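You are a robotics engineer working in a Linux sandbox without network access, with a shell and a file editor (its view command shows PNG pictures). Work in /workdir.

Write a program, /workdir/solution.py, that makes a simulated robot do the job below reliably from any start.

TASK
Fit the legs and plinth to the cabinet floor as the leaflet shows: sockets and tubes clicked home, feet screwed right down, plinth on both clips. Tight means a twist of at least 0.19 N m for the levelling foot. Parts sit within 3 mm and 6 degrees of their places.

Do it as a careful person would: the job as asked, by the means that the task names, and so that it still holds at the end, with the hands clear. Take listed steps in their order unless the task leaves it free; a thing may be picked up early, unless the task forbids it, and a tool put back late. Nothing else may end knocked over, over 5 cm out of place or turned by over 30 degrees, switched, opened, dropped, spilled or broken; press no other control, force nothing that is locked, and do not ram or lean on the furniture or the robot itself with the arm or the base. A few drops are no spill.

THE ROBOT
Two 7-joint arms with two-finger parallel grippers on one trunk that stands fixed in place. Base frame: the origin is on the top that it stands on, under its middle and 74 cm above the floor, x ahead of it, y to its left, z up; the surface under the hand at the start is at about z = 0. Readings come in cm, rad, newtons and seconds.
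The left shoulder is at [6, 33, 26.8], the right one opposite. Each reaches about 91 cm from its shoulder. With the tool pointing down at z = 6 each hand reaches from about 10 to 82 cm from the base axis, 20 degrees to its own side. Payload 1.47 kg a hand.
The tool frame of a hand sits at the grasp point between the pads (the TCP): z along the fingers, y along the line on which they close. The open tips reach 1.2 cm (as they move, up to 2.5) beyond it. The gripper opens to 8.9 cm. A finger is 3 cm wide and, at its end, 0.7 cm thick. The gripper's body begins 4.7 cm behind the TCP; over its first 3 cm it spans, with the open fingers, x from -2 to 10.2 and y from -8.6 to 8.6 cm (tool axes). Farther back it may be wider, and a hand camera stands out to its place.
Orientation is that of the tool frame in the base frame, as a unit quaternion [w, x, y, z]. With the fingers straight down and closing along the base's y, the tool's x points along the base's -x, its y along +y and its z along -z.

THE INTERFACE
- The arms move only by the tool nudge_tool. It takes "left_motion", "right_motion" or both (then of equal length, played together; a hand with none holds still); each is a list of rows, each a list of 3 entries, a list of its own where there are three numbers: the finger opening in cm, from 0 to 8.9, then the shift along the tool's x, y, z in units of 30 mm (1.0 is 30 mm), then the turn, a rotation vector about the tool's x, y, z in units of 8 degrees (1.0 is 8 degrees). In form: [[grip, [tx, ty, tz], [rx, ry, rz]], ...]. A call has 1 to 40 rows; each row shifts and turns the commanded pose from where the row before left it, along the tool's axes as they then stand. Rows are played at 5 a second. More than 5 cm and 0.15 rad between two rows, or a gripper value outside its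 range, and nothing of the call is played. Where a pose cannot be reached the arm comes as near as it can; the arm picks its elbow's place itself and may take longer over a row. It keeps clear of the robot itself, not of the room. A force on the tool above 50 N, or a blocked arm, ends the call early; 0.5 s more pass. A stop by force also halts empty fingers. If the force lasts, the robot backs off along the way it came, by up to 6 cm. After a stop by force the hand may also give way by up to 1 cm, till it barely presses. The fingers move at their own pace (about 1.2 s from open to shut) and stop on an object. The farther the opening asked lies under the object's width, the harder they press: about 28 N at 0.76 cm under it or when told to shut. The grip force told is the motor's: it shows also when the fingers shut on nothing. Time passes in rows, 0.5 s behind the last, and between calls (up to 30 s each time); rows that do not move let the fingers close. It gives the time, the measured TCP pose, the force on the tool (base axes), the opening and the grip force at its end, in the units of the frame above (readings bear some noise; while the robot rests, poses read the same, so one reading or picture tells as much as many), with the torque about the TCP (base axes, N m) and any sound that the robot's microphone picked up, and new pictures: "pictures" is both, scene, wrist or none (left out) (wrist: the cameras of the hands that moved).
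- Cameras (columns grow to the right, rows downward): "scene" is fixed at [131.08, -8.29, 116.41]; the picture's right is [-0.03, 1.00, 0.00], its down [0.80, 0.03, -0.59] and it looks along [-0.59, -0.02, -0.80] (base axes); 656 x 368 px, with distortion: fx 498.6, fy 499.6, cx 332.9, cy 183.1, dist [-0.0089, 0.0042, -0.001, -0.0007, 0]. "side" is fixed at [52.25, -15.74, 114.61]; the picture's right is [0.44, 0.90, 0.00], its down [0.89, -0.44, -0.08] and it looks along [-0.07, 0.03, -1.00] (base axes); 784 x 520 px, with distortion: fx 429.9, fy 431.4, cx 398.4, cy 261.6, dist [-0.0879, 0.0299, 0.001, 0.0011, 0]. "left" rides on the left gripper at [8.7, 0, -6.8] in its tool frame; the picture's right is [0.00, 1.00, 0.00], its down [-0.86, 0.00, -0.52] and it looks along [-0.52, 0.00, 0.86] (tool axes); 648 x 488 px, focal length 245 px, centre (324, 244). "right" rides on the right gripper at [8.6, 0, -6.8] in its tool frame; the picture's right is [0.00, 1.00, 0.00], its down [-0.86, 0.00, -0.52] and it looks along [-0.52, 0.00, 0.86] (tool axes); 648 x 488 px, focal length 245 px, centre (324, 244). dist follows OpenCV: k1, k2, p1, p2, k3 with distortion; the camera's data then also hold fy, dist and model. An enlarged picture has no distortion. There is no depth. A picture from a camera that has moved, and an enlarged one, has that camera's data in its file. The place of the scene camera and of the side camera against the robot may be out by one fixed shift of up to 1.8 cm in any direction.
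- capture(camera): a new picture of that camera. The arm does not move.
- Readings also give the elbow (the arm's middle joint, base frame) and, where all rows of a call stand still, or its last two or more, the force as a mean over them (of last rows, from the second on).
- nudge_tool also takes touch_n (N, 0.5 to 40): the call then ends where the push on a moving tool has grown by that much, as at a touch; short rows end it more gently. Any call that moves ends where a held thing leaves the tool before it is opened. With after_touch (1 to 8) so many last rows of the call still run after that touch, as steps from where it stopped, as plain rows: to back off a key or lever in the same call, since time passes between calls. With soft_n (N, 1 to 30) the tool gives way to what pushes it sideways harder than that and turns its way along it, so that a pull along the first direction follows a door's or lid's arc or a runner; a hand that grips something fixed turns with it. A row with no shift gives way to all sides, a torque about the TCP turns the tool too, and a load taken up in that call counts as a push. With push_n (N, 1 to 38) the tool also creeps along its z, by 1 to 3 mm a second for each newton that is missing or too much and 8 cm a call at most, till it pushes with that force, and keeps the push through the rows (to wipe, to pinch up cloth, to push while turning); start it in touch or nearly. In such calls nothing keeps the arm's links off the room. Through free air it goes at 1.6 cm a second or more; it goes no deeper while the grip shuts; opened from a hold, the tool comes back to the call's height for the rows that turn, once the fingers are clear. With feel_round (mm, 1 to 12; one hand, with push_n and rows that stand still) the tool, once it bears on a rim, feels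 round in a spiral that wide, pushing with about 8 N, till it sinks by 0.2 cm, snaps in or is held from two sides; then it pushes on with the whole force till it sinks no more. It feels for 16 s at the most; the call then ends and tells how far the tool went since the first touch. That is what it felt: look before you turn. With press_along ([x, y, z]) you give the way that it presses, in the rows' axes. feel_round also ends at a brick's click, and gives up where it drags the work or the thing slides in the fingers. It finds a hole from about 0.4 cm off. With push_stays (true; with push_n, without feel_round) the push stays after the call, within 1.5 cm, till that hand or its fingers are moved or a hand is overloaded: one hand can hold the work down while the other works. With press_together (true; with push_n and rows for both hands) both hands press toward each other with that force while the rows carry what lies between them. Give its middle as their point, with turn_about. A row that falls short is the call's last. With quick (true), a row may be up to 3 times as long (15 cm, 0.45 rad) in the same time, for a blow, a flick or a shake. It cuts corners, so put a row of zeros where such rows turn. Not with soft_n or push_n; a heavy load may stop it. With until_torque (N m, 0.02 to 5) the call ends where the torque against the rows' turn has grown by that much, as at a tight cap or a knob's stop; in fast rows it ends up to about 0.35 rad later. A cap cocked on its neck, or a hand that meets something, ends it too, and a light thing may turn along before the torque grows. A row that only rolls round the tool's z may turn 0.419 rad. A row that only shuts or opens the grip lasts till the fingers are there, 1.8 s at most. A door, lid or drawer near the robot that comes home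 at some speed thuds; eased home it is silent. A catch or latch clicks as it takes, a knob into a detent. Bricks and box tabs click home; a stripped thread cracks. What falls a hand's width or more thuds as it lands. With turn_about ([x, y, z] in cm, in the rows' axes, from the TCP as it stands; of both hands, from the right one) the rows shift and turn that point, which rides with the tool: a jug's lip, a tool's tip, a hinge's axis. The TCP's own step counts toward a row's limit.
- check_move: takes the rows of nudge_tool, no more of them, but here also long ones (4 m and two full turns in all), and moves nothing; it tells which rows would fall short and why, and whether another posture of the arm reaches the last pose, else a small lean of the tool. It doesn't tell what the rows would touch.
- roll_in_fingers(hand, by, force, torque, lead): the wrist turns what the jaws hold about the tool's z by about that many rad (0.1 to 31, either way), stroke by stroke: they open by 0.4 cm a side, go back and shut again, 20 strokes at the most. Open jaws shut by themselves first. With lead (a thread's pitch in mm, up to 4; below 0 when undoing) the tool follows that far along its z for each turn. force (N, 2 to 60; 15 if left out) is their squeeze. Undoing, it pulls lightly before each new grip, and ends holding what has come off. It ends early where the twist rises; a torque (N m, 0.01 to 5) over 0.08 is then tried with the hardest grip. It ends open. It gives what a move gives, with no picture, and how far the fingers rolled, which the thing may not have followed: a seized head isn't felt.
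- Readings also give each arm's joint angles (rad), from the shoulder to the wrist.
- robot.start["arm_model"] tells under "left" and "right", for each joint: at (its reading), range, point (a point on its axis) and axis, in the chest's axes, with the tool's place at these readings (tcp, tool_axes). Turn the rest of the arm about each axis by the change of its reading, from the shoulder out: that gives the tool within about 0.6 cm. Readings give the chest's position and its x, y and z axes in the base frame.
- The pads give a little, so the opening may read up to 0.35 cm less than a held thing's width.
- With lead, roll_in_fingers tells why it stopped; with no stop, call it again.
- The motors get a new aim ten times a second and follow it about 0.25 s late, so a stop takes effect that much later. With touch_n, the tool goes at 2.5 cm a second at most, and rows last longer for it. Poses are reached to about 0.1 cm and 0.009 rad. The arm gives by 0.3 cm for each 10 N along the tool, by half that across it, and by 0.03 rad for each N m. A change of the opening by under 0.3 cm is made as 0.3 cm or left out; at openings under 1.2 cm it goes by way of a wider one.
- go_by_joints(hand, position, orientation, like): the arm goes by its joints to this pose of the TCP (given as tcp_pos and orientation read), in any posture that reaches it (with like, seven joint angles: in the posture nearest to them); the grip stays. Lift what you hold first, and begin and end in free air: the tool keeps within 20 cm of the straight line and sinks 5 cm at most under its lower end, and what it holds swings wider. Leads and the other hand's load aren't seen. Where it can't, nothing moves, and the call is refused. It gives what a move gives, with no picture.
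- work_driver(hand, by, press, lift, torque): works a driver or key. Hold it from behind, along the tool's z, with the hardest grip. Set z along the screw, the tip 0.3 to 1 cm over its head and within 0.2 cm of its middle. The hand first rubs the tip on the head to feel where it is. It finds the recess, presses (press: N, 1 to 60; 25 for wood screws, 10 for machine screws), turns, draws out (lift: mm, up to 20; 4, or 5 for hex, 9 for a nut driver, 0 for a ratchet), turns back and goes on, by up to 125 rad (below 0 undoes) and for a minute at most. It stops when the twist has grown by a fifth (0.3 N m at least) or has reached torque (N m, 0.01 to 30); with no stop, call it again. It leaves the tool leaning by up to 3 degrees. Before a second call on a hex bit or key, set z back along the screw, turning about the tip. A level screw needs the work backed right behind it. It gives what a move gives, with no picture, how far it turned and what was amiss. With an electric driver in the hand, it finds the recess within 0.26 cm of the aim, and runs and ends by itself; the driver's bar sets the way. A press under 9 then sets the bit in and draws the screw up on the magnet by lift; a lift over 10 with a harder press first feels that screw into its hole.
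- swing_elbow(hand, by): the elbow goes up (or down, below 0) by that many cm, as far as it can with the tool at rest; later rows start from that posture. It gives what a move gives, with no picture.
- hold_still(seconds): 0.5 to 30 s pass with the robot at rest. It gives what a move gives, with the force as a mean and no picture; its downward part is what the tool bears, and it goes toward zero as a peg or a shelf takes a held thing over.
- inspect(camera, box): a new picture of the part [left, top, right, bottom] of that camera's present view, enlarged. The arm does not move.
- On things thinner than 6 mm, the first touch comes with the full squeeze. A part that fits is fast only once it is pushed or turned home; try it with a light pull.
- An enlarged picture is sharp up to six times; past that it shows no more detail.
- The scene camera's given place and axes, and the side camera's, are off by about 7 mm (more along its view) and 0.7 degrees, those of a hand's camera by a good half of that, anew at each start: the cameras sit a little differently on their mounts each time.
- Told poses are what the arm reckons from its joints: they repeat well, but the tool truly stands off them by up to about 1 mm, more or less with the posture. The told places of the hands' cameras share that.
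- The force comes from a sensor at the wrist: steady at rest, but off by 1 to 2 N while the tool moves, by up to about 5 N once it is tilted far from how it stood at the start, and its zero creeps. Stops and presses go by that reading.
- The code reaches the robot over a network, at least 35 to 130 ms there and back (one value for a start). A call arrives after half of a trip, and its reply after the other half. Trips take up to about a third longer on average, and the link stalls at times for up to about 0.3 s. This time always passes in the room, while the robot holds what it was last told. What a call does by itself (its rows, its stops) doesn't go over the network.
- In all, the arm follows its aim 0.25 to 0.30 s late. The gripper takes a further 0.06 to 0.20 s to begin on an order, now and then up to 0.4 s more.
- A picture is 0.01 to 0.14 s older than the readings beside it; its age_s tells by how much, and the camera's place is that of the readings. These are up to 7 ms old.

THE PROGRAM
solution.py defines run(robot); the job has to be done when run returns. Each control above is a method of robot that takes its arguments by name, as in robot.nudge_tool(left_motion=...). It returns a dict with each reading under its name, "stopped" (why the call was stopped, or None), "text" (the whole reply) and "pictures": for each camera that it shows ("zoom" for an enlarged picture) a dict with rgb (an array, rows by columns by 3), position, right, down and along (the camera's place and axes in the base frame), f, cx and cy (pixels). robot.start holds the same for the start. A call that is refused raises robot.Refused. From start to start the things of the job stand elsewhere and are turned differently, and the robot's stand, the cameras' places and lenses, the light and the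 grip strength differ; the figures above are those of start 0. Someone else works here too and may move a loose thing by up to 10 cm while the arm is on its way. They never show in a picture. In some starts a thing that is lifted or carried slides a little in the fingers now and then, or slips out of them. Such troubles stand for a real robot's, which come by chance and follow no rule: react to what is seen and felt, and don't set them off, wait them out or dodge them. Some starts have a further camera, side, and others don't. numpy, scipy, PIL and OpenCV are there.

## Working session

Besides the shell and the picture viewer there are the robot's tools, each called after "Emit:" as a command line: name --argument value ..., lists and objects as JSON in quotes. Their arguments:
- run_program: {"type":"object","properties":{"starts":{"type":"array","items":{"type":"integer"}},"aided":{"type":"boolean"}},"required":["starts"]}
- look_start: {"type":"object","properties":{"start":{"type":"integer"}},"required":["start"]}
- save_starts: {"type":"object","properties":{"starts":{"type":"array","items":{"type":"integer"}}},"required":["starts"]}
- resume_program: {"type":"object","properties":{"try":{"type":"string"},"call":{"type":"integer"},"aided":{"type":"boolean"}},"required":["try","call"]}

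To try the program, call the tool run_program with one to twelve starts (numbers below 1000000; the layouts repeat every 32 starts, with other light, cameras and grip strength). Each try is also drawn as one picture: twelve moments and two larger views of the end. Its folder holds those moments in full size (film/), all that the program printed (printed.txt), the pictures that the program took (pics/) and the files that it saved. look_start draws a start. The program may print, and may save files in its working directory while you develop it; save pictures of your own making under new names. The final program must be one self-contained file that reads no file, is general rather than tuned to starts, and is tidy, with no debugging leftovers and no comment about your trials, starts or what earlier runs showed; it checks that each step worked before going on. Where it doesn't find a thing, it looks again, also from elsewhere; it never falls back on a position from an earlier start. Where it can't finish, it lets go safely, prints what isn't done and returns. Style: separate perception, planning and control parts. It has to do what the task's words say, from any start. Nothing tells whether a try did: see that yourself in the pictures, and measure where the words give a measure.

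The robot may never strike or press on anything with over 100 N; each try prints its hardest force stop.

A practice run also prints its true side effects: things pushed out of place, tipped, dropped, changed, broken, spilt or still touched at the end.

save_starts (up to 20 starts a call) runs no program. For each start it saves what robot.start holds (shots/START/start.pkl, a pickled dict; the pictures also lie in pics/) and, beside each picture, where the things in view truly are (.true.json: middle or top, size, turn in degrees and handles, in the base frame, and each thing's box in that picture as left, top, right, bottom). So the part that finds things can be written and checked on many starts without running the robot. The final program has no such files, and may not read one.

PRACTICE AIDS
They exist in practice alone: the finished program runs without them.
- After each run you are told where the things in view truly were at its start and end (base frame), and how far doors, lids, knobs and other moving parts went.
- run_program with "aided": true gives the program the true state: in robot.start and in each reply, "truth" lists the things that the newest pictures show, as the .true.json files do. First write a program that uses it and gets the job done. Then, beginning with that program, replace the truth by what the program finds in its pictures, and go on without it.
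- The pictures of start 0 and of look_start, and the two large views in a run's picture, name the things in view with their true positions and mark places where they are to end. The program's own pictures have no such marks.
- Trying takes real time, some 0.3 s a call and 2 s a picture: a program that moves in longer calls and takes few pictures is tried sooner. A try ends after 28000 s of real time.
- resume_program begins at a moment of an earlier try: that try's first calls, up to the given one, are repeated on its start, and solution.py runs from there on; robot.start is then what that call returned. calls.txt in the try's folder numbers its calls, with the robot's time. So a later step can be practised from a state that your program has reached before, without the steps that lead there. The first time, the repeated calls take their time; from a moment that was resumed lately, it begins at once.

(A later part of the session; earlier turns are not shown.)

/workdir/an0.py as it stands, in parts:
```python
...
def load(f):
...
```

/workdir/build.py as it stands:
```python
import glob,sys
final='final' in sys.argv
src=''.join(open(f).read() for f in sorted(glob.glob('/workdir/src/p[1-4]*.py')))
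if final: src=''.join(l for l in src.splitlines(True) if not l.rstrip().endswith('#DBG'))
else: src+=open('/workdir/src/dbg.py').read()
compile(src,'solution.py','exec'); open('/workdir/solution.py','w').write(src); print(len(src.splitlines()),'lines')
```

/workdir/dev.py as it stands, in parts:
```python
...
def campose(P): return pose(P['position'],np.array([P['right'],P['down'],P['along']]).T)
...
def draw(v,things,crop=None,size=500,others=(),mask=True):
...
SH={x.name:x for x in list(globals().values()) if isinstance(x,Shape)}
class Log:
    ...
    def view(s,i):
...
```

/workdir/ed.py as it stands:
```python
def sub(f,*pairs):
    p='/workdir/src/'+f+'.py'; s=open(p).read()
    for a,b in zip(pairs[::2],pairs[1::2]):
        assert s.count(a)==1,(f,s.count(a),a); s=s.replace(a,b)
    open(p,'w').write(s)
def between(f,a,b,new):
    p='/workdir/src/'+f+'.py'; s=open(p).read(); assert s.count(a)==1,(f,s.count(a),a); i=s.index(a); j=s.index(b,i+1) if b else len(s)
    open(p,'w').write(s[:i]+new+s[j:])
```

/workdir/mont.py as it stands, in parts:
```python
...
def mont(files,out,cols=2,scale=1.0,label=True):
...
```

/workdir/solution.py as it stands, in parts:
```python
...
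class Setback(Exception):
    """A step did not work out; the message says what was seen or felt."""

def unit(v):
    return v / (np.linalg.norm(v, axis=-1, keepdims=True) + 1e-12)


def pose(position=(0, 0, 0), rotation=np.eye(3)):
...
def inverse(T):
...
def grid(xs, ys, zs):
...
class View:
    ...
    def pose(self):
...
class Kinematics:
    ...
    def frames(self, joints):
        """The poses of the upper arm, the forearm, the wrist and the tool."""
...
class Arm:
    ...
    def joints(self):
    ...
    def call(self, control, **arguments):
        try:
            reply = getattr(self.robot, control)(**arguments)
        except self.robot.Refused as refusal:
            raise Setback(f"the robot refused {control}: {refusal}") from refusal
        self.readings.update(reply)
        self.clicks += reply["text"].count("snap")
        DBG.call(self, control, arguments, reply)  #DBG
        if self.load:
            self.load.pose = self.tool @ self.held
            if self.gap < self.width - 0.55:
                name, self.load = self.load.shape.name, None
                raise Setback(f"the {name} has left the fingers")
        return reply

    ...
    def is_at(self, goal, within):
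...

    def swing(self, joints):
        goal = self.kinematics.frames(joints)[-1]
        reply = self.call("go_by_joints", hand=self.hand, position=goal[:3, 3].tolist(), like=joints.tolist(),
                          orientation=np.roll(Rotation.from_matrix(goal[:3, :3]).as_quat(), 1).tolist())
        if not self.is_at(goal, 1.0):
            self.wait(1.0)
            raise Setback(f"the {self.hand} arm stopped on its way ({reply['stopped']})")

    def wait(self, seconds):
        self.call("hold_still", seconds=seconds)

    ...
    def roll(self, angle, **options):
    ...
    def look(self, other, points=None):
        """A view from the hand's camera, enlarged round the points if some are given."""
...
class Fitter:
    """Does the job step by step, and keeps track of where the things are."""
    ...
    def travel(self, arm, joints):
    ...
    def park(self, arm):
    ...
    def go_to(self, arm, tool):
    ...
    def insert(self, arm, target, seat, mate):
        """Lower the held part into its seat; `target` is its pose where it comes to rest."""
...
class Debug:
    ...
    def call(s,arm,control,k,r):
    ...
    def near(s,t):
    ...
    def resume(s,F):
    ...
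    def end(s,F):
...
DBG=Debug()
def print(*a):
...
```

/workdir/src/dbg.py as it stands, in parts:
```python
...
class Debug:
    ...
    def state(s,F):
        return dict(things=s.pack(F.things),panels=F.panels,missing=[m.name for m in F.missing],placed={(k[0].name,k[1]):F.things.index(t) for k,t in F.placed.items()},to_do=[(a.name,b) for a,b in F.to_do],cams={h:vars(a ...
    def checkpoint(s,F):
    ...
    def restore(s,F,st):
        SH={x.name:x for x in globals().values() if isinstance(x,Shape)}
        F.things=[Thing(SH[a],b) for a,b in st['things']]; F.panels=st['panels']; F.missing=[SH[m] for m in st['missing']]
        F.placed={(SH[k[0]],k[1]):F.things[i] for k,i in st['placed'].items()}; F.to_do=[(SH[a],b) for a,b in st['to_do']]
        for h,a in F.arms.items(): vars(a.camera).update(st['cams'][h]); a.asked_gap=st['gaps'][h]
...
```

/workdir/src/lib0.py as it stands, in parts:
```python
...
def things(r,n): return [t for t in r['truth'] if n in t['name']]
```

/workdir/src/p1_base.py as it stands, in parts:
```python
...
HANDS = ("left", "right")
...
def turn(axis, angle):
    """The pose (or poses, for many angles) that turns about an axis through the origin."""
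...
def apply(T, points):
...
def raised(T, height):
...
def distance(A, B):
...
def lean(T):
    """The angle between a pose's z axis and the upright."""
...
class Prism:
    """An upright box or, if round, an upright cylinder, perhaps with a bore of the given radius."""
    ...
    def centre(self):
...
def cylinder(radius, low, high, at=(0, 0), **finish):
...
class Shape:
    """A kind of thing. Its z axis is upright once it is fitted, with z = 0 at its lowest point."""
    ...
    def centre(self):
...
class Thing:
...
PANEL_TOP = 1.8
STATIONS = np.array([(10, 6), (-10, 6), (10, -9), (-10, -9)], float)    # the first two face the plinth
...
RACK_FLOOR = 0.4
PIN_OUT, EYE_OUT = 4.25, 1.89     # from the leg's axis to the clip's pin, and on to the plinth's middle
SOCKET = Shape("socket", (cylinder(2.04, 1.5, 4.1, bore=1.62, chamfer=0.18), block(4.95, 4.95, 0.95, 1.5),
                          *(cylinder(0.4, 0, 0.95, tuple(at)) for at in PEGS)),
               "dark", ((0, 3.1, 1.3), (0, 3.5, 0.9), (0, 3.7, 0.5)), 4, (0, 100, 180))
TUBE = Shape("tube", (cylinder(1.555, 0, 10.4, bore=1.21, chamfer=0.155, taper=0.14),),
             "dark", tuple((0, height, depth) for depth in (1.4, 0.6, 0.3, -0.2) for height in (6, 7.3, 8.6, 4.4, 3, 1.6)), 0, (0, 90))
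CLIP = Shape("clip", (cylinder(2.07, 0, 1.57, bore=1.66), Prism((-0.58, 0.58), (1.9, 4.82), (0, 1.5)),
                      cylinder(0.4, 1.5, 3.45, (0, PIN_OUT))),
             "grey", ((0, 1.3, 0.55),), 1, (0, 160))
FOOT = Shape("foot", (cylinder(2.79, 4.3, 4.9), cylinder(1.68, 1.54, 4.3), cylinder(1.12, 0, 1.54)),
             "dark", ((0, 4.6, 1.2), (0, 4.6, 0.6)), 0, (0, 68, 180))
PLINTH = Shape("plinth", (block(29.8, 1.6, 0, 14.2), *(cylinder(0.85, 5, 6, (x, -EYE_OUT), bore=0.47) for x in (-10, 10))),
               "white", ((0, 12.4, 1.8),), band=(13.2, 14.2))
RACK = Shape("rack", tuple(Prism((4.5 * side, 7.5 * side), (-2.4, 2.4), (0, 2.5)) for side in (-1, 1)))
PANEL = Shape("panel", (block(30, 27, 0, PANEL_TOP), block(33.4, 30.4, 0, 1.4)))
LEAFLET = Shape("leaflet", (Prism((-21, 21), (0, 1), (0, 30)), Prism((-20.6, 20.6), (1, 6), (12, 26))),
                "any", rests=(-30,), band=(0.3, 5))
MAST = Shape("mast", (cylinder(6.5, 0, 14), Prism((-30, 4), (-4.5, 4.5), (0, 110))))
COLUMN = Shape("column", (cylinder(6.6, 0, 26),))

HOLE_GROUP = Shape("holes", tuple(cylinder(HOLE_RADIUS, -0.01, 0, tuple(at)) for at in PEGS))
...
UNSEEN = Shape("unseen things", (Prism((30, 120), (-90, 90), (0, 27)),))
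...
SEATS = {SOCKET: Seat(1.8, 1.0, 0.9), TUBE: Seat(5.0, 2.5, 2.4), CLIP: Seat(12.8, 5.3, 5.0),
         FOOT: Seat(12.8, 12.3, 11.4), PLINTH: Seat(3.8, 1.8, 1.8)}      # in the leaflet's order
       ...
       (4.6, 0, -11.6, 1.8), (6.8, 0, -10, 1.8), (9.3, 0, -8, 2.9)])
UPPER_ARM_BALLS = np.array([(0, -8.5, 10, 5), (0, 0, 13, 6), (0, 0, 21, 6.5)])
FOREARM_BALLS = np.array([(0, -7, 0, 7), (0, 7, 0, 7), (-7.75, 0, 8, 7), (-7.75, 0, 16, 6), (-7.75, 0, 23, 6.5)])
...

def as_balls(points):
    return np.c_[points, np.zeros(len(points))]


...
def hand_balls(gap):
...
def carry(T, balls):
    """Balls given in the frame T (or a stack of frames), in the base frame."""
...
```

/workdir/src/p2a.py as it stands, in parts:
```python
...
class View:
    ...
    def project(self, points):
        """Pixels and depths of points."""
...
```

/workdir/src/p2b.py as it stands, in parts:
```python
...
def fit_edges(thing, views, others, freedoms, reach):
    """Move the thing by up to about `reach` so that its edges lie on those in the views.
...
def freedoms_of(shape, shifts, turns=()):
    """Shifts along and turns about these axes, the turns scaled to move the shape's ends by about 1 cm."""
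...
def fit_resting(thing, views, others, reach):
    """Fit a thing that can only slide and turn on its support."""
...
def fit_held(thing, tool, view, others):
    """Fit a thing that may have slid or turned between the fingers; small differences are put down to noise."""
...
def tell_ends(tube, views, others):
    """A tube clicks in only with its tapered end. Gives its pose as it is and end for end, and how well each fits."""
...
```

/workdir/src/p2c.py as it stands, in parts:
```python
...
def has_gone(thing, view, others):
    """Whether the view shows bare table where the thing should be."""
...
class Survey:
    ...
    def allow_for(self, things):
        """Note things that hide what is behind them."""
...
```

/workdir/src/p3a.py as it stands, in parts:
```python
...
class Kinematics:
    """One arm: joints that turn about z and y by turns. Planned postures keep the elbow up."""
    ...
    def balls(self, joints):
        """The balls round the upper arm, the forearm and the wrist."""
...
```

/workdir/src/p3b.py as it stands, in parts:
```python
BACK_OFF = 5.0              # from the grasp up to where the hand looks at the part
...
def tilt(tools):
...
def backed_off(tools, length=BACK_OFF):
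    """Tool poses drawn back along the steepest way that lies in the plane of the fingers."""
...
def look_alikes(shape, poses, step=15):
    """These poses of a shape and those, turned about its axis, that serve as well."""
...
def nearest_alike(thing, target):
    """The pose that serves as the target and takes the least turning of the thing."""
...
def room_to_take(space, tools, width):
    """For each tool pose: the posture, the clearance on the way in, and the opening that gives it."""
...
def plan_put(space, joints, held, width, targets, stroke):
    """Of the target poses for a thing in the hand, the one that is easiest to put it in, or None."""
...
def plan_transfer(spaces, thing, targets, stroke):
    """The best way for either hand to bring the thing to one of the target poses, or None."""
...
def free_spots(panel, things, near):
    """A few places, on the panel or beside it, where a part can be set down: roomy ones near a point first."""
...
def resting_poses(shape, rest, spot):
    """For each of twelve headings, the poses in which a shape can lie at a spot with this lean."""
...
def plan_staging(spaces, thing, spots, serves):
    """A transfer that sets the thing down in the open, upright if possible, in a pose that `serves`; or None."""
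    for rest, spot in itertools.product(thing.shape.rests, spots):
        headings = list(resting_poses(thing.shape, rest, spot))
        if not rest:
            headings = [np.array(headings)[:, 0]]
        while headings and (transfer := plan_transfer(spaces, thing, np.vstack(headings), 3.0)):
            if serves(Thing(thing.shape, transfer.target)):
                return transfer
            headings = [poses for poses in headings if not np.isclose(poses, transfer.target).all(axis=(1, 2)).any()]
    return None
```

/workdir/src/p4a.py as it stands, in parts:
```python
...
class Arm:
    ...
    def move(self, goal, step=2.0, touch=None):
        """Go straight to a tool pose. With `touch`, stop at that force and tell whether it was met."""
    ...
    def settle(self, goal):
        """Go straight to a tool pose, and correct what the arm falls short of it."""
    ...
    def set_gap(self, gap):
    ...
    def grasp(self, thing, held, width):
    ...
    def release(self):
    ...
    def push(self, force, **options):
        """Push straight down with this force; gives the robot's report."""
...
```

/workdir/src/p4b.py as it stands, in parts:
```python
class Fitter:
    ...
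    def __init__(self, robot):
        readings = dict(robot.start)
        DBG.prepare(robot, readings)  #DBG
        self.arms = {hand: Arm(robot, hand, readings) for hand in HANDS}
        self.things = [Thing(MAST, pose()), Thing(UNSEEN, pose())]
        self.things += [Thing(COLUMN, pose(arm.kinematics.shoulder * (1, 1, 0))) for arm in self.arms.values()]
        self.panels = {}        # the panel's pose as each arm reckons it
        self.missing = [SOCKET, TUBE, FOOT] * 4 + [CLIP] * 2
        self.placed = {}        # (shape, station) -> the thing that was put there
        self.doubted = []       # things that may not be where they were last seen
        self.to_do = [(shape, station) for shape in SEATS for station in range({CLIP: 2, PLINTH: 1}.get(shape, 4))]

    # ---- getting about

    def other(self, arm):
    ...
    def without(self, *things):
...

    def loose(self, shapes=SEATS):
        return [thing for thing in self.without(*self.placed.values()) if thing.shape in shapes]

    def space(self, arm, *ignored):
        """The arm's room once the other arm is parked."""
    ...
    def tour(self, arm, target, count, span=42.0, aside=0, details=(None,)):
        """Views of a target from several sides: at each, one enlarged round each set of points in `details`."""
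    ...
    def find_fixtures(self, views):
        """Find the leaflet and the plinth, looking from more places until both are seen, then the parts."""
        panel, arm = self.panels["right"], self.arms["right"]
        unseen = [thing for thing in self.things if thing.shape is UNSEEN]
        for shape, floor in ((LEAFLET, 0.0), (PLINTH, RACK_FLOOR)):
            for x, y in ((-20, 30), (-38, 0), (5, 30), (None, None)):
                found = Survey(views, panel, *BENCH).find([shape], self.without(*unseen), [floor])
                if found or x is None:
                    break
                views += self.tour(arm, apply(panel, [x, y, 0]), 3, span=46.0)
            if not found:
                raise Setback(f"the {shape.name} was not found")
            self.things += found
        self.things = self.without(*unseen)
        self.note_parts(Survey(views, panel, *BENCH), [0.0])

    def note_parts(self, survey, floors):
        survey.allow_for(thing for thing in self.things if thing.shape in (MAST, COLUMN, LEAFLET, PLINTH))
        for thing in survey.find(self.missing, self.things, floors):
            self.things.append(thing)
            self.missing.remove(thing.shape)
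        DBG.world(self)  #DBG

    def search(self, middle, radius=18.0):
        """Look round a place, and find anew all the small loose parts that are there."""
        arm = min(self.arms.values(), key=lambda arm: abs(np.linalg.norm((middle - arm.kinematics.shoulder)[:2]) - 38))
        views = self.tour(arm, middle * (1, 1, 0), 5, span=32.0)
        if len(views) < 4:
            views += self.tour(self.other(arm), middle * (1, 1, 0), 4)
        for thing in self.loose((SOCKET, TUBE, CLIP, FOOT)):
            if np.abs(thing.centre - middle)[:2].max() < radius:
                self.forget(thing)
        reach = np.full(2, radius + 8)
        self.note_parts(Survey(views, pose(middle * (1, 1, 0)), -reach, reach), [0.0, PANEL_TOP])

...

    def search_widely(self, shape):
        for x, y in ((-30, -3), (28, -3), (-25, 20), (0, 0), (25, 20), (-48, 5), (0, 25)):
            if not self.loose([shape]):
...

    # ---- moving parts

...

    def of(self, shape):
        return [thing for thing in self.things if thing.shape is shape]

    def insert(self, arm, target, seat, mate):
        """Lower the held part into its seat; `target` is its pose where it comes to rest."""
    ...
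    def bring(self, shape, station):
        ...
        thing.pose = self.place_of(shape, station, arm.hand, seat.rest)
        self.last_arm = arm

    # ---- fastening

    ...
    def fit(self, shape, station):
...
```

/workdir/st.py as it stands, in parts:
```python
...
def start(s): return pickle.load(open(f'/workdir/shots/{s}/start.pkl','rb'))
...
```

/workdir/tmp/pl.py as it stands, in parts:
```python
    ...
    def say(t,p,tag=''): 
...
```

View /workdir/tmp/m.png

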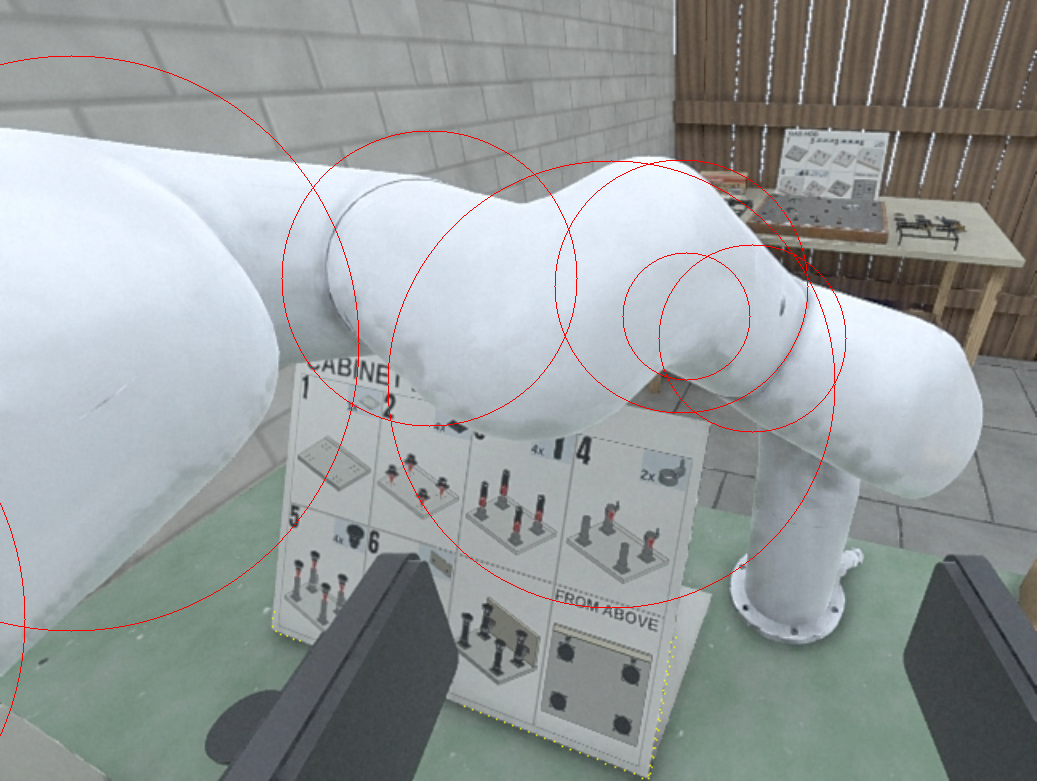

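```bash
cd /workdir
cat > tmp/e.py <<'E'
import sys; sys.path.insert(0,'/workdir')
from ed import *
sub('p1_base','''def unit(v):''','''class Refusal(Setback):
    """The robot would not do what it was asked, and has not moved."""


def unit(v):''')
sub('p4a','raise Setback(f"the robot refused','raise Refusal(f"the robot refused')
between('p4a','    def swing(','    def wait','''    def swing(self, joints, splits=3):
        """Go to a posture by the joints; a swing that is too wide for the robot is made in halves."""
        goal = self.kinematics.frames(joints)[-1]
        try:
            reply = self.call("go_by_joints", hand=self.hand, position=goal[:3, 3].tolist(), like=joints.tolist(),
                              orientation=np.roll(Rotation.from_matrix(goal[:3, :3]).as_quat(), 1).tolist())
        except Refusal:
            if not splits:
                raise
            self.swing((self.joints + joints) / 2, splits - 1)
            return self.swing(joints, splits - 1)
        if not self.is_at(goal, 1.0):
            self.wait(1.0)
            raise Setback(f"the {self.hand} arm stopped on its way ({reply['stopped']})")

''')
sub('p4a',"        except self.robot.Refused as refusal:\n","        except self.robot.Refused as refusal:\n            DBG.say('   > REFUSED', control, refusal)  #DBG\n")
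E
python3 tmp/e.py; python3 build.py; cat >> solution.py <<'E'

def run(robot):
    F=Fitter(robot); DBG.resume(F)
    R,L=F.arms['right'],F.arms['left']
    try:
        F.park(L)
        eye=np.array([30,15,38.]); z=unit(np.array([10,-33,36.])-eye); x=unit(np.cross(z,Z)); F.go_to(L,pose(eye,np.c_[x,np.cross(z,x),z])@inverse(L.camera.told))
        for q in ([-.46,0,0,1.2,0,1.2,0],[-2.03,0,0,1.2,0,1.2,0],[.27,1.,0,.9,0,1.2,0]):
            F.travel(R,np.array(q))
            L.look(R,grid([-8,32],[-33],[22,58])); print(R.joints.tolist())
    finally: DBG.end(F)
E
```

```text
1678 lines
```

Emit:
resume_program --try "012_start4" --call 54

```text
start 4: the program ran to its end; ended at 86 s after 17 calls; force stops 0; side effects: none; picture: runs/015_start4/film.png
truly, at the start (base frame, cm): plinth clip middle [36.5, 17.9, 1.9], turned 53.0 degrees; plinth clip middle [26.4, 24.2, 1.9], turned 19.0 degrees; plinth board middle [76.3, -33.2, 7.5], turned 45.0 degrees; leg socket middle [30.3, 10.9, 2.1], turned 37.0 degrees; leg tube middle [72.1, -6.2, 1.5], turned 50.0 degrees; levelling foot middle [63.1, -23.2, 2.5], turned 145.0 degrees; leg socket middle [10.2, 14.1, 2.1], turned -124.0 degrees; leg tube middle [84.1, -18.3, 1.5], turned 48.0 degrees; levelling foot middle [55.0, -41.1, 2.5], turned 44.0 degrees; leg socket middle [25.2, 5.8, 2.1], turned -145.0 degrees; leg tube middle [66.4, -16.3, 1.5], turned -92.0 degrees; levelling foot middle [51.6, -31.8, 2.5], turned 158.0 degrees; leg socket middle [15.9, -8.4, 2.1], turned -132.0 degrees; leg tube middle [72.3, -23.5, 1.5], turned -136.0 degrees; levelling foot middle [65.7, -34.2, 2.5], turned 113.0 degrees; cabinet floor panel middle [47.5, -4.1, 0.9], turned 135.0 degrees
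truly, at the end (base frame, cm): plinth clip middle [36.5, 17.9, 1.9], turned 53.0 degrees; plinth clip middle [26.4, 24.2, 1.9], turned 19.0 degrees; plinth board middle [76.3, -33.2, 7.5], turned 45.0 degrees; leg socket middle [30.3, 10.9, 2.1], turned 37.0 degrees; leg tube middle [72.1, -6.2, 1.5], turned 50.0 degrees; levelling foot middle [63.1, -23.2, 2.5], turned 145.0 degrees; leg socket middle [10.2, 14.1, 2.1], turned -124.0 degrees; leg tube middle [84.1, -18.3, 1.5], turned 48.0 degrees; levelling foot middle [55.0, -41.1, 2.5], turned 44.0 degrees; leg socket middle [25.2, 5.8, 2.1], turned -145.0 degrees; leg tube middle [66.4, -16.3, 1.5], turned -92.0 degrees; levelling foot middle [51.6, -31.8, 2.5], turned 158.0 degrees; leg socket middle [15.9, -8.4, 2.1], turned -132.0 degrees; leg tube middle [72.3, -23.5, 1.5], turned -136.0 degrees; levelling foot middle [65.7, -34.2, 2.5], turned 113.0 degrees; cabinet floor panel middle [47.5, -4.1, 0.9], turned 135.0 degrees
[-0.36, 0.003, -0.103, 1.196, 0.003, 1.203, 0.0]
[-1.107, -0.003, -0.918, 1.203, -0.002, 1.199, 0.003]
[0.25, 0.995, 0.038, 0.906, -0.031, 1.197, 0.009]
```

```bash
cd /workdir && cat > tmp/a.py <<'E'
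exec(open('/workdir/dev.py').read())
L=Log('015_start4'); S=st.start(4); K=Kinematics(S['arm_model']['right'],np.array(S['chest position']))
Q=[json.loads(l) for l in open('runs/015_start4/printed.txt') if l[0]=='[']; ims=[]
for i,q in enumerate(Q):
    v=L.view(i); im=draw(v,[Thing(SH[a],b) for a,b in L.d['end']['things'] if a=='leaflet'],mask=False); k=1.1; im=cv2.resize(im,None,fx=k,fy=k)
    for b in np.vstack(K.balls(q)):
        uv,d=v.project(b[:3]); cv2.circle(im,tuple((uv*k).astype(int).tolist()),int(k*v.focal*b[3]/d),(0,0,255),1)
    ims.append(im)
mont(ims,'tmp/m.png',2,1)
E
python3 tmp/a.py; cat runs/015_start4/dbg.txt | cut -c1-150; tail -n 2 runs/015_start4/calls.txt
```

```text
57 t69    > REFUSED go_by_joints it found no way there; nothing moved
58 t71    > REFUSED go_by_joints it found no way there; nothing moved
59 t73    > REFUSED go_by_joints it found no way there; nothing moved
63 t77 [-0.36, 0.003, -0.103, 1.196, 0.003, 1.203, 0.0]
64 t80    > DEV [-2.03  0.    0.    1.2   0.    1.2   0.  ] [-1.107 -0.003 -0.918  1.203 -0.002  1.199  0.003]
65 t80 [-1.107, -0.003, -0.918, 1.203, -0.002, 1.199, 0.003]
68 t86 [0.25, 0.995, 0.038, 0.906, -0.031, 1.197, 0.009]
68 t86 END
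67 86.2 s go_by_joints
68 86.2 s inspect
```

View /workdir/tmp/m.png

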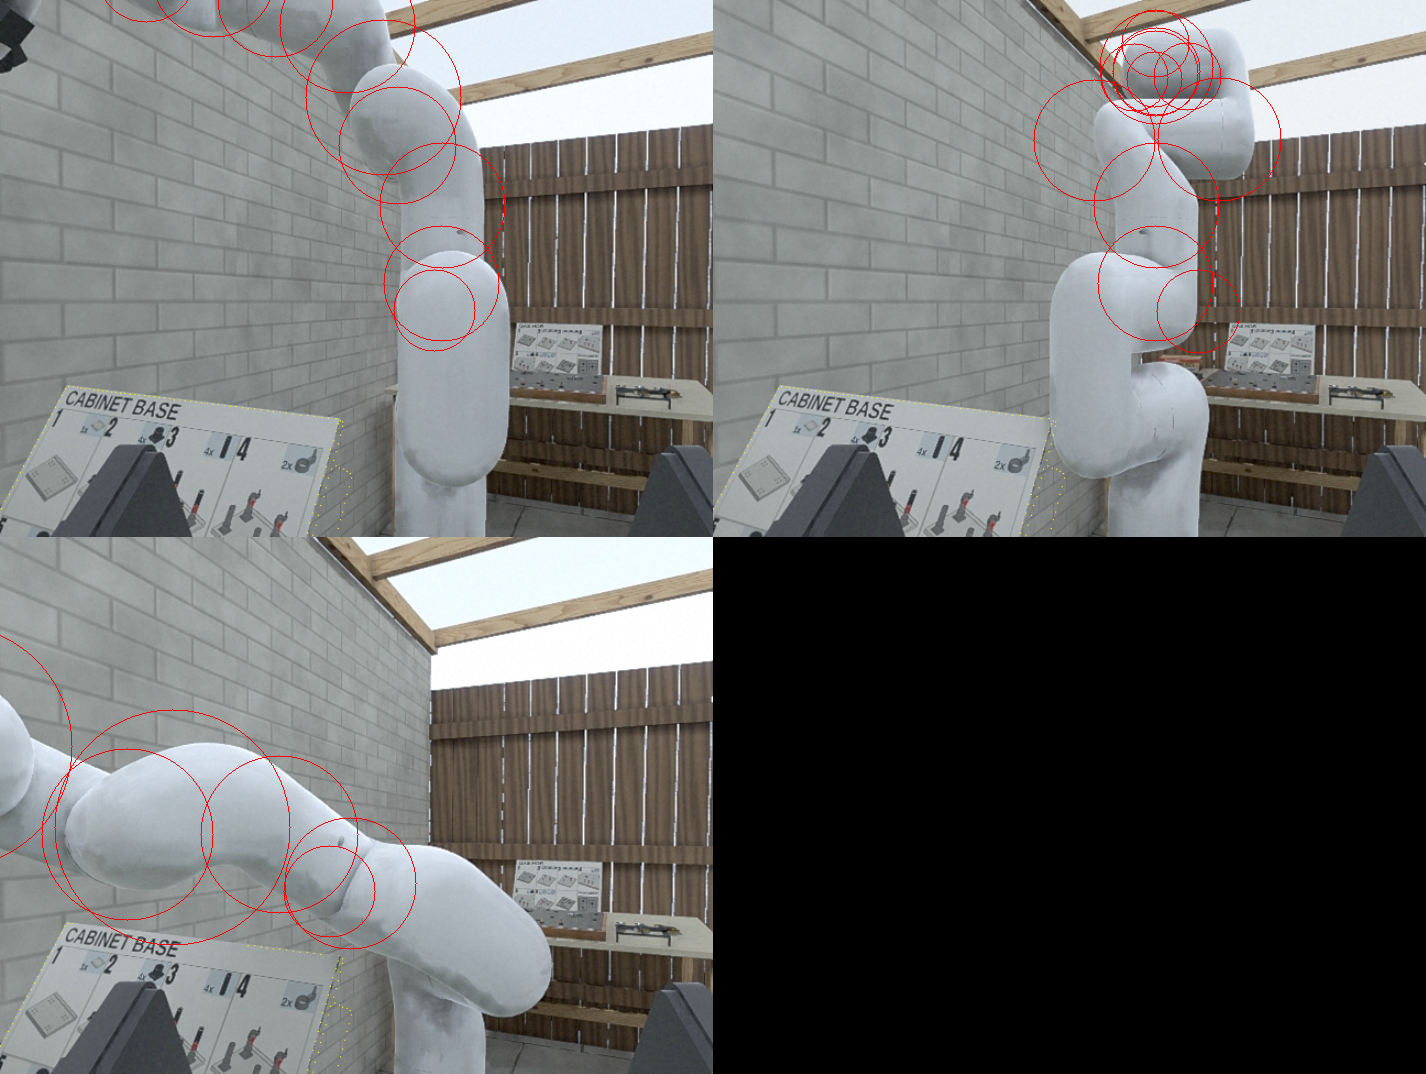

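```bash
cd /workdir && cat > tmp/e.py <<'E'
import sys; sys.path.insert(0,'/workdir')
from ed import *
between('p1_base','UPPER_ARM_BALLS =','def as_balls','''UPPER_ARM_BALLS = np.array([(0, 0, 0, 6.5), (0, 7, 0, 5.4), (0, 7, 5, 5.4), (0, 7, 10, 5.4),
                            (0, 0, 11, 5), (0, 0, 16, 5), (0, 0, 21, 5.3)])
FOREARM_BALLS = np.array([(0, -6.5, 0, 5.8), (0, 2.5, 0, 5.8), (-7, -6.5, 4, 5.8),
                          (-7.75, 0, 6, 6), (-7.75, 0, 14, 5.6), (-7.75, 0, 22, 5.8), (-7.75, 6, 27, 5)])
WRIST_BALLS = np.array([(0, 5.5, 0, 5.8), (0, -3.5, 0, 5.8), (-7.6, 0, -3, 6), (-7.6, 0, 3, 5.3)])


''')
sub('p1_base',"cylinder(6.6, 0, 26)","cylinder(6.6, 0, 18.5)")
E
python3 tmp/e.py; cat > tmp/a.py <<'E'
exec(open('/workdir/dev.py').read())
ims=[]
for s in (0,1,3,4,5,6,7,8):
    S=st.start(s)
    for cam in ('side',):
        if cam not in S['pictures'] or len(ims)>=2: continue
        P=S['pictures'][cam]; T=campose(P); k=2; im=cv2.resize(P['rgb'][:,:,::-1],None,fx=k,fy=k,interpolation=cv2.INTER_CUBIC); U=[]
        for h in HANDS:
            K=Kinematics(S['arm_model'][h],np.array(S['chest position']))
            for j,B in enumerate(K.balls(S[h+'_joint angles'])):
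              for b in B:
                l=apply(inverse(T),b[:3]); r2=(l[:2]**2).sum()/l[2]**2; uv=l[:2]/l[2]*(1+P['dist'][0]*r2+P['dist'][1]*r2*r2)*P['f']+[P['cx'],P['cy']]; U.append(uv*k)
                cv2.circle(im,tuple((uv*k).astype(int).tolist()),int(k*P['f']*b[3]/l[2]),[(255,0,0),(0,160,0),(0,0,255)][j],1)
        lo=np.maximum(np.min(U,0)-90,0).astype(int); hi=(np.max(U,0)+90).astype(int); ims.append(im[lo[1]:hi[1],lo[0]:hi[0]])
mont(ims[:1],'tmp/m.png',1,1)
E
python3 tmp/a.py
```

```text
(no output)
```

View /workdir/tmp/m.png

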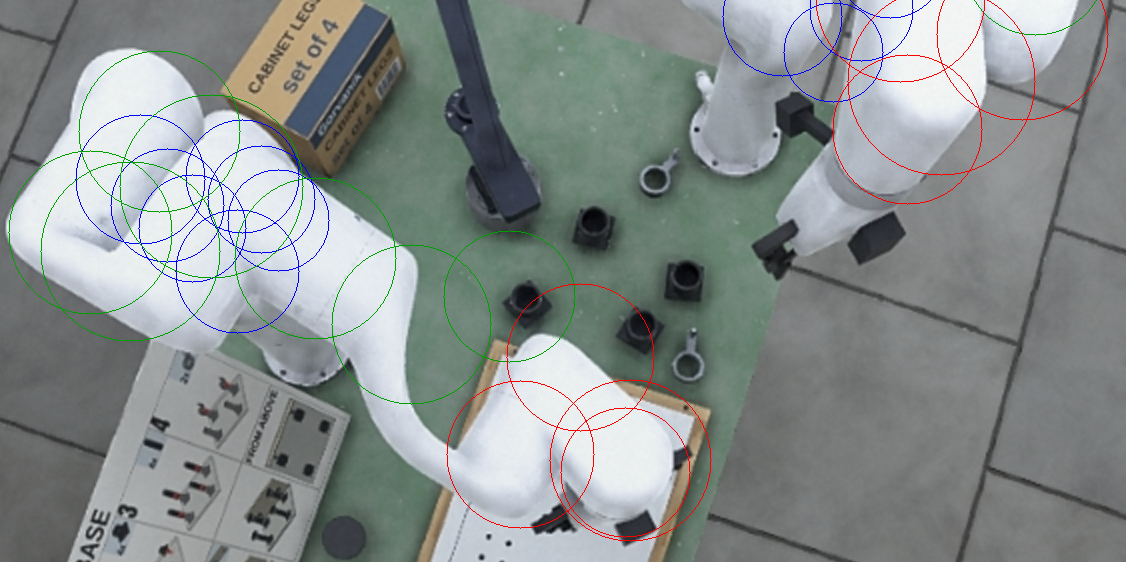

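```bash
cd /workdir && python3 - <<'E'
import sys; sys.path.insert(0,'/workdir')
from ed import *
sub('p1_base',"(-7.75, 6, 27, 5)","(-7.75, -5, 27, 4.5)","(0, 5.5, 0, 5.8), (0, -3.5, 0, 5.8)","(0, -5, 0, 5.8), (0, 3.5, 0, 5.8)")
exec(open('/workdir/dev.py').read())
ims=[]
for s in [0,1]+list(range(3,20)):
    S=st.start(s); P=S['pictures']['scene']; T=campose(P)
    g=np.stack(np.meshgrid(np.arange(-40,100,.45),np.arange(-70,55,.45),indexing='ij'),-1); l=apply(inverse(T),np.dstack([g,0*g[...,0]])); uv=l[...,:2]/l[...,2:]*P['f']+[P['cx'],P['cy']]
    im=cv2.remap(P['rgb'][:,:,::-1].copy(),uv.astype(np.float32),None,cv2.INTER_LINEAR); cv2.line(im,(0,89),(280,89),(0,0,255)); cv2.putText(im,str(s),(3,16),0,.6,(0,255,255),2); ims.append(im)
mont(ims[:18],'tmp/m.png',6,1)
E
```

```text
(no output)
```

View /workdir/tmp/m.png

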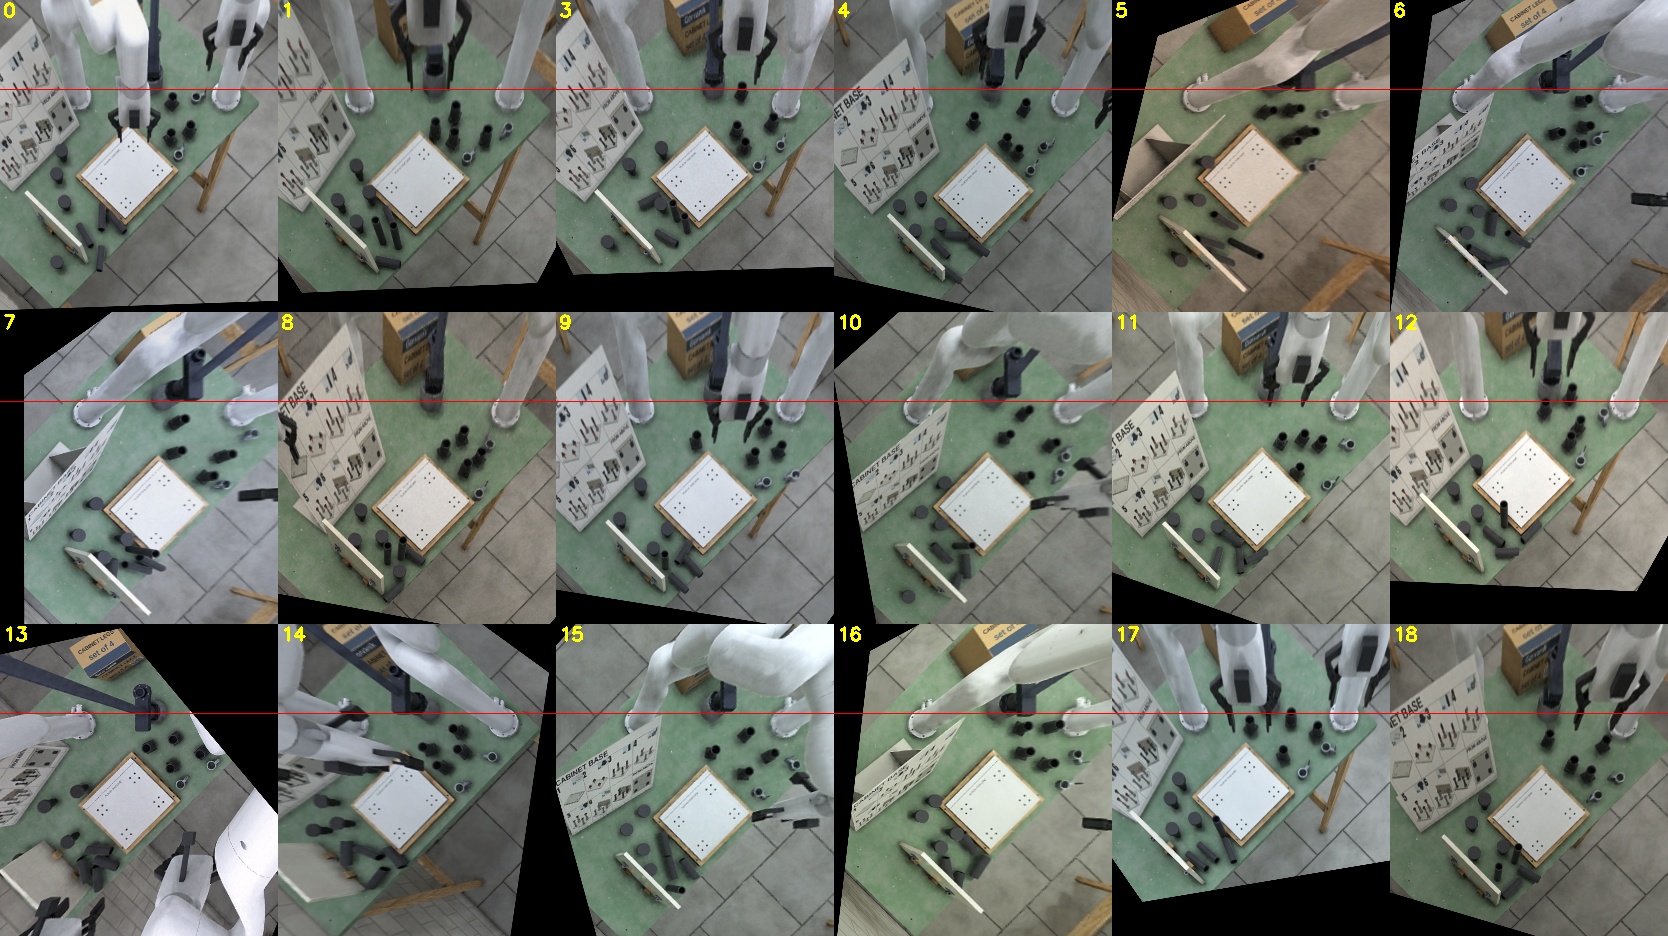

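```bash
cd /workdir && cat > tmp/e.py <<'E'
import sys; sys.path.insert(0,'/workdir')
from ed import *
sub('p1_base','COLUMN = Shape(','BEHIND = Shape("things behind the mast", (Prism((-50, -5), (-25, 0), (0, 20)),))\nCOLUMN = Shape(')
sub('p4b',"[Thing(MAST, pose()), Thing(UNSEEN, pose())]","[Thing(shape, pose()) for shape in (MAST, BEHIND, UNSEEN)]",
"        self.doubted = []       # things that may not be where they were last seen\n","""        self.doubted = []       # things that may not be where they were last seen
        self.studied = []       # tubes whose ends have been told apart
        self.active = self.arms["right"]    # the arm that last took something
""",
"""            self.things += found
        self.things = self.without(*unseen)
""","""            self.things += found
        self.things = self.without(*unseen) + [Thing(RACK, raised(found[0].pose, -RACK_FLOOR))]
""","unseen = [thing for thing in self.things if thing.shape is UNSEEN]","unseen = self.of(UNSEEN)",
"survey.allow_for(thing for thing in self.things if thing.shape in (MAST, COLUMN, LEAFLET, PLINTH))","survey.allow_for(self.of(MAST, COLUMN, LEAFLET, PLINTH))",
'''    def of(self, shape):
        return [thing for thing in self.things if thing.shape is shape]

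''','','''    def loose(self''','''    def of(self, *shapes):
        return [thing for thing in self.things if thing.shape in shapes]

    def loose(self''')
between('p4b','    # ---- moving parts','    # ---- fastening','''    def study_tubes(self):
        """Look closely at the loose tubes to learn which end of each is the tapered one."""
        while tubes := [tube for tube in self.loose([TUBE]) if tube not in self.studied]:
            tubes = [tube for tube in tubes if np.linalg.norm(tube.centre - tubes[0].centre) < 24]
            middle, outlines = np.mean([t.centre for t in tubes], axis=0), [apply(t.pose, TUBE.vertices) for t in tubes]
            views = self.tour(self.best_placed(middle), middle, 3, span=28.0, details=outlines)
            for n, tube in enumerate(tubes):
                ways, shares = tell_ends(tube, views[n::len(tubes)], self.without(tube))
                DBG.say(" ends", tube.centre.round(), shares.round(2).tolist())  #DBG
                if len(shares) < 2 or shares.mean(axis=0).max() < 0.55:
                    self.doubted = [tube]
                    raise Setback("a tube is not where it was")
                standing = lean(tube.pose) < 0.5
                tube.pose = ways[np.argmax(shares.sum(axis=0) + (0.2 * standing, 0))]
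                self.studied.append(tube)

    # ---- moving parts

    def place_of(self, shape, station, hand, height):
        if shape is PLINTH:
            a, b = (apply(self.placed[CLIP, n].pose, PIN_OUT * Y) for n in range(2))
            between = pose([*(a + b)[:2] / 2, height]) @ turn(Z, np.arctan2(a[1] - b[1], a[0] - b[0]))
            return between @ pose(EYE_OUT * Y)
        return self.panels[hand] @ pose([*STATIONS[station], height])

    def spaces(self, thing):
        """Each arm's room for handling this thing, the arm that is already at work first."""
        return {arm.hand: self.space(arm, thing) for arm in (self.active, self.other(self.active))}

    def take(self, thing, transfer):
        """Look at the thing from just above it, then pick it up."""
        arm = self.active = self.arms[transfer.hand]
        DBG.say("take", thing.shape.name, thing.centre.round(1), transfer.hand, transfer.dbg, np.degrees([tilt(thing.pose @ transfer.grasp), tilt(transfer.target @ transfer.grasp)]).round())  #DBG
        self.park(self.other(arm))
        arm.set_gap(transfer.opening)
        self.go_to(arm, backed_off(thing.pose @ transfer.grasp))
        view = arm.look(self.other(arm))
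        seen, share = fit_resting(thing, [view], self.without(thing), 0.6)
        DBG.fit("pre", view, thing, seen, share, self.without(thing))  #DBG
        self.doubted = [near for near in self.loose() if np.linalg.norm(near.centre - thing.centre) < 22
                        and has_gone(near, view, self.without(near))]
        if self.doubted or share < 0.4:
            self.doubted = self.doubted or [thing]
            raise Setback(f"a {self.doubted[0].shape.name} is not where it was")
        thing.pose, tool = seen.pose, seen.pose @ transfer.grasp
        if room_to_take(self.space(arm, thing), tool[None], transfer.width)[1][0] < 0.03:
            raise Setback(f"the {thing.shape.name} has to be taken another way")
        self.doubted = [thing]
        try:
            arm.move(backed_off(tool, BACK_OFF - 0.5))
            if arm.move(tool, step=0.5, touch=6) and distance(arm.tool, tool) > 0.25:
                raise Setback(f"the fingers met something on their way to the {thing.shape.name}")
            arm.grasp(thing, inverse(transfer.grasp), transfer.width)
        except Setback:
            arm.set_gap(transfer.opening)
            arm.move(backed_off(tool))
            raise
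        arm.move(backed_off(tool), step=1.2)
        return arm

    def sight(self, arm, mate):
        """See how the part sits in the fingers; gives by how much its mate is off from where it was expected."""
        part, others = arm.load, self.without(arm.load)
        shown = [part] + [mate] * bool(mate)
        view = arm.look(self.other(arm), np.vstack([apply(thing.pose, thing.shape.vertices) for thing in shown]))
        seen, share = fit_held(part, arm.tool, view, others)
        DBG.fit("held", view, part, seen, share, others, arm.tool)  #DBG
        if share > 0.35:
            part.pose, arm.held = seen.pose, inverse(arm.tool) @ seen.pose
        if mate:
            others = self.without(mate, *self.of(PANEL))
            seen, share = fit_edges(mate, [view], others, freedoms_of(mate.shape, (X, Y)), 0.25)
            DBG.fit("mate", view, mate, seen, share, others, arm.tool)  #DBG
            if share > 0.5:
                return seen.centre - mate.centre
        return np.zeros(3)

    def hover(self, arm, targets, height, mate=None):
        """Bring the held part over one of the target poses; gives the tool pose that would put it there."""
        for _ in range(4):
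            target = plan_put(self.space(arm), arm.joints, arm.held, arm.width, targets, height)
            if target is None:
                break
            self.go_to(arm, raised(target, height) @ inverse(arm.held))
            tool = pose(self.sight(arm, mate)) @ nearest_alike(arm.load, target) @ inverse(arm.held)
            if arm.is_at(raised(tool, height), 0.7):
                return tool
        raise Setback(f"the {arm.load.shape.name} has shifted too far in the fingers")

    def insert(self, arm, targets, seat, mate):
        """Lower the held part into its seat; the targets are its poses where it comes to rest."""
        def height():
            return arm.load.pose[2, 3]

        entered = seat.rest + min(0.5 * (seat.mouth - seat.rest), 0.5)
        for _ in range(3):
            tool = self.hover(arm, targets, seat.stroke, mate)
            arm.settle(raised(tool, seat.mouth + 0.5 - seat.rest))
            touched = arm.move(raised(tool, max(seat.mouth - 1.0 - seat.rest, -0.1)), step=0.15, touch=4)
            DBG.say(" enter", round(height(), 2), touched)  #DBG
            if height() > max(seat.mouth - 0.7, entered):
                arm.push(10, feel_round=4)
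                tool = raised(arm.tool, seat.rest - height())
            if entered < height() < seat.mouth - 0.3:
                arm.move(tool, step=0.4, touch=10)
            DBG.say(" in", round(height(), 2), arm.readings[arm.hand + "_contact_force"])  #DBG
            if height() < entered:
                return
            arm.move(raised(arm.tool, seat.rest + seat.stroke - height()), step=1.0)
        raise Setback(f"the {arm.load.shape.name} does not go into its place")

    def let_go(self, arm):
        """Open the fingers and lift them clear of the part."""
        top = apply(arm.load.pose, arm.load.shape.vertices)[:, 2].max()
        if arm.load.shape is CLIP and arm.load in self.placed.values():
            top = SEATS[CLIP].mouth
        arm.release()
        lowest = carry(arm.tool, hand_balls(arm.gap))[:, 2].min()
        arm.move(backed_off(arm.tool, np.clip(top + 1.5 - lowest, 2.0, 9.0)))

    def set_down(self, arm, targets):
        tool = self.hover(arm, targets, BACK_OFF)
        arm.move(raised(tool, 0.6), step=0.5, touch=4)
        arm.move(raised(tool, -0.1), step=0.15, touch=3)
        self.let_go(arm)

    def put_aside(self, arm):
        """Set down what the arm holds: the plinth in its rack, a small part wherever there is room."""
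        part = arm.load
        if part.shape is PLINTH:
            return self.set_down(arm, raised(self.of(RACK)[0].pose, RACK_FLOOR)[None])
        spots = free_spots(self.panels["right"], self.without(part), part.centre)
        for rest, spot in itertools.product(part.shape.rests, spots):
            targets = resting_poses(part.shape, rest, spot).reshape(-1, 4, 4)
            if plan_put(self.space(arm), arm.joints, arm.held, arm.width, targets, BACK_OFF) is not None:
                return self.set_down(arm, targets)
        raise Setback(f"there is no place to set the {part.shape.name} down")

    def stage(self, thing, serves):
        """Move a thing into the open, to a pose that `serves`; tells whether there was a way."""
        spots = free_spots(self.panels["right"], self.without(thing), thing.centre)
        if transfer := plan_staging(self.spaces(thing), thing, spots, serves):
            self.set_down(self.take(thing, transfer), look_alikes(thing.shape, transfer.target))
            self.doubted = []
        return transfer is not None

    def make_way(self, parts, targets, stroke):
        """Set one of the parts down where it can be taken to a target or, failing that, what is in their way."""
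        def nearness(thing):
            return min(np.linalg.norm(thing.centre - part.centre) for part in parts)

        for part in parts:
            spaces = self.spaces(part)
            if part.shape in SMALL and self.stage(part, lambda there: plan_transfer(spaces, there, targets, stroke)):
                return
        for thing in sorted(self.loose(SMALL), key=nearness):
            if nearness(thing) < 14 and self.stage(thing, lambda there: lean(there.pose) < lean(thing.pose) + 0.1):
                return
        self.doubted = parts[:1]
        raise Setback(f"no {parts[0].shape.name} can be taken where it lies")

    def choose(self, shape, station):
        """A loose part for this station and the transfer that brings it there; parts are restaged if need be."""
        seat = SEATS[shape]
        targets = look_alikes(shape, self.place_of(shape, station, "right", seat.rest))
        self.search_widely(shape)
        if shape is TUBE:
            self.study_tubes()
        for _ in range(4):
            plans = [(thing, transfer) for thing in self.loose([shape])
                     if (transfer := plan_transfer(self.spaces(thing), thing, targets, seat.stroke))]
            if plans:
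                return max(plans, key=lambda plan: plan[1].merit + 0.03 * (plan[1].hand == self.active.hand))
            self.make_way(self.loose([shape]), targets, seat.stroke)
        raise Setback(f"no way was found to bring a {shape.name} to its place")

    def bring(self, shape, station):
        """Fetch a part and put it loosely into its place."""
        seat = SEATS[shape]
        thing, transfer = self.choose(shape, station)
        arm = self.take(thing, transfer)
        arm.clicks = 0
        for (kind, number), fitted in self.placed.items():
            fitted.pose[:2, 3] = self.place_of(kind, number, arm.hand, 0)[:2, 3]
        place = self.place_of(shape, station, arm.hand, seat.rest)
        mate = {SOCKET: Thing(HOLE_GROUP, raised(place, PANEL_TOP - seat.rest)), PLINTH: None,
                TUBE: self.placed.get((SOCKET, station))}.get(shape, self.placed.get((TUBE, station)))
        self.insert(arm, look_alikes(shape, place, 5), seat, mate)
        self.placed[shape, station], self.doubted = thing, []
        self.let_go(arm)
        thing.pose = place

''')
sub('p4b',"        arm = min(self.arms.values(), key=lambda arm: abs(np.linalg.norm((middle - arm.kinematics.shoulder)[:2]) - 38))\n","        arm = self.best_placed(middle)\n",
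"    def search(self, middle",'''    def best_placed(self, spot):
        """The arm that can best look round this spot."""
        return min(self.arms.values(), key=lambda arm: abs(np.linalg.norm((spot - arm.kinematics.shoulder)[:2]) - 38))

    def search(self, middle''',"self.loose((SOCKET, TUBE, CLIP, FOOT))","self.loose(SMALL)")
sub('p1_base',"RACK = Shape(","SMALL = (SOCKET, TUBE, CLIP, FOOT)\nRACK = Shape(")
sub('p3b',"np.vstack(headings), 3.0)","np.vstack(headings), BACK_OFF)")
sub('dbg',"F.panels=st['panels'];","F.panels=st['panels']; F.studied=[F.things[i] for i in st.get('studied',[])];","panels=F.panels,","panels=F.panels,studied=[i for i,t in enumerate(F.things) if t in F.studied],")
E
python3 tmp/e.py; sed -i 's/self.last_arm/self.active/g' src/p4b.py; python3 build.py; python3 tmp/pl.py 4 8
```

```text
1744 lines
4 R(30/60 d0.6 r1.00) R(60/30 d-0.2 r0.40) STAGE[9, 23]90R(30/0 d0.3 r0.25) >R(45/45 d0.3 r1.00) STAGE[9, 23]90R(0/0 d0.3 r0.78) >R(30/60 d0.6 r1.00) 11s
8 R(0/0 d1.4 r1.00) R(0/0 d1.4 r1.00) R(36/60 d-0.2 r0.50) STAGE[9, 23]90R(39/38 d-0.2 r0.41) >R(45/45 d0.3 r1.00) 5s
```

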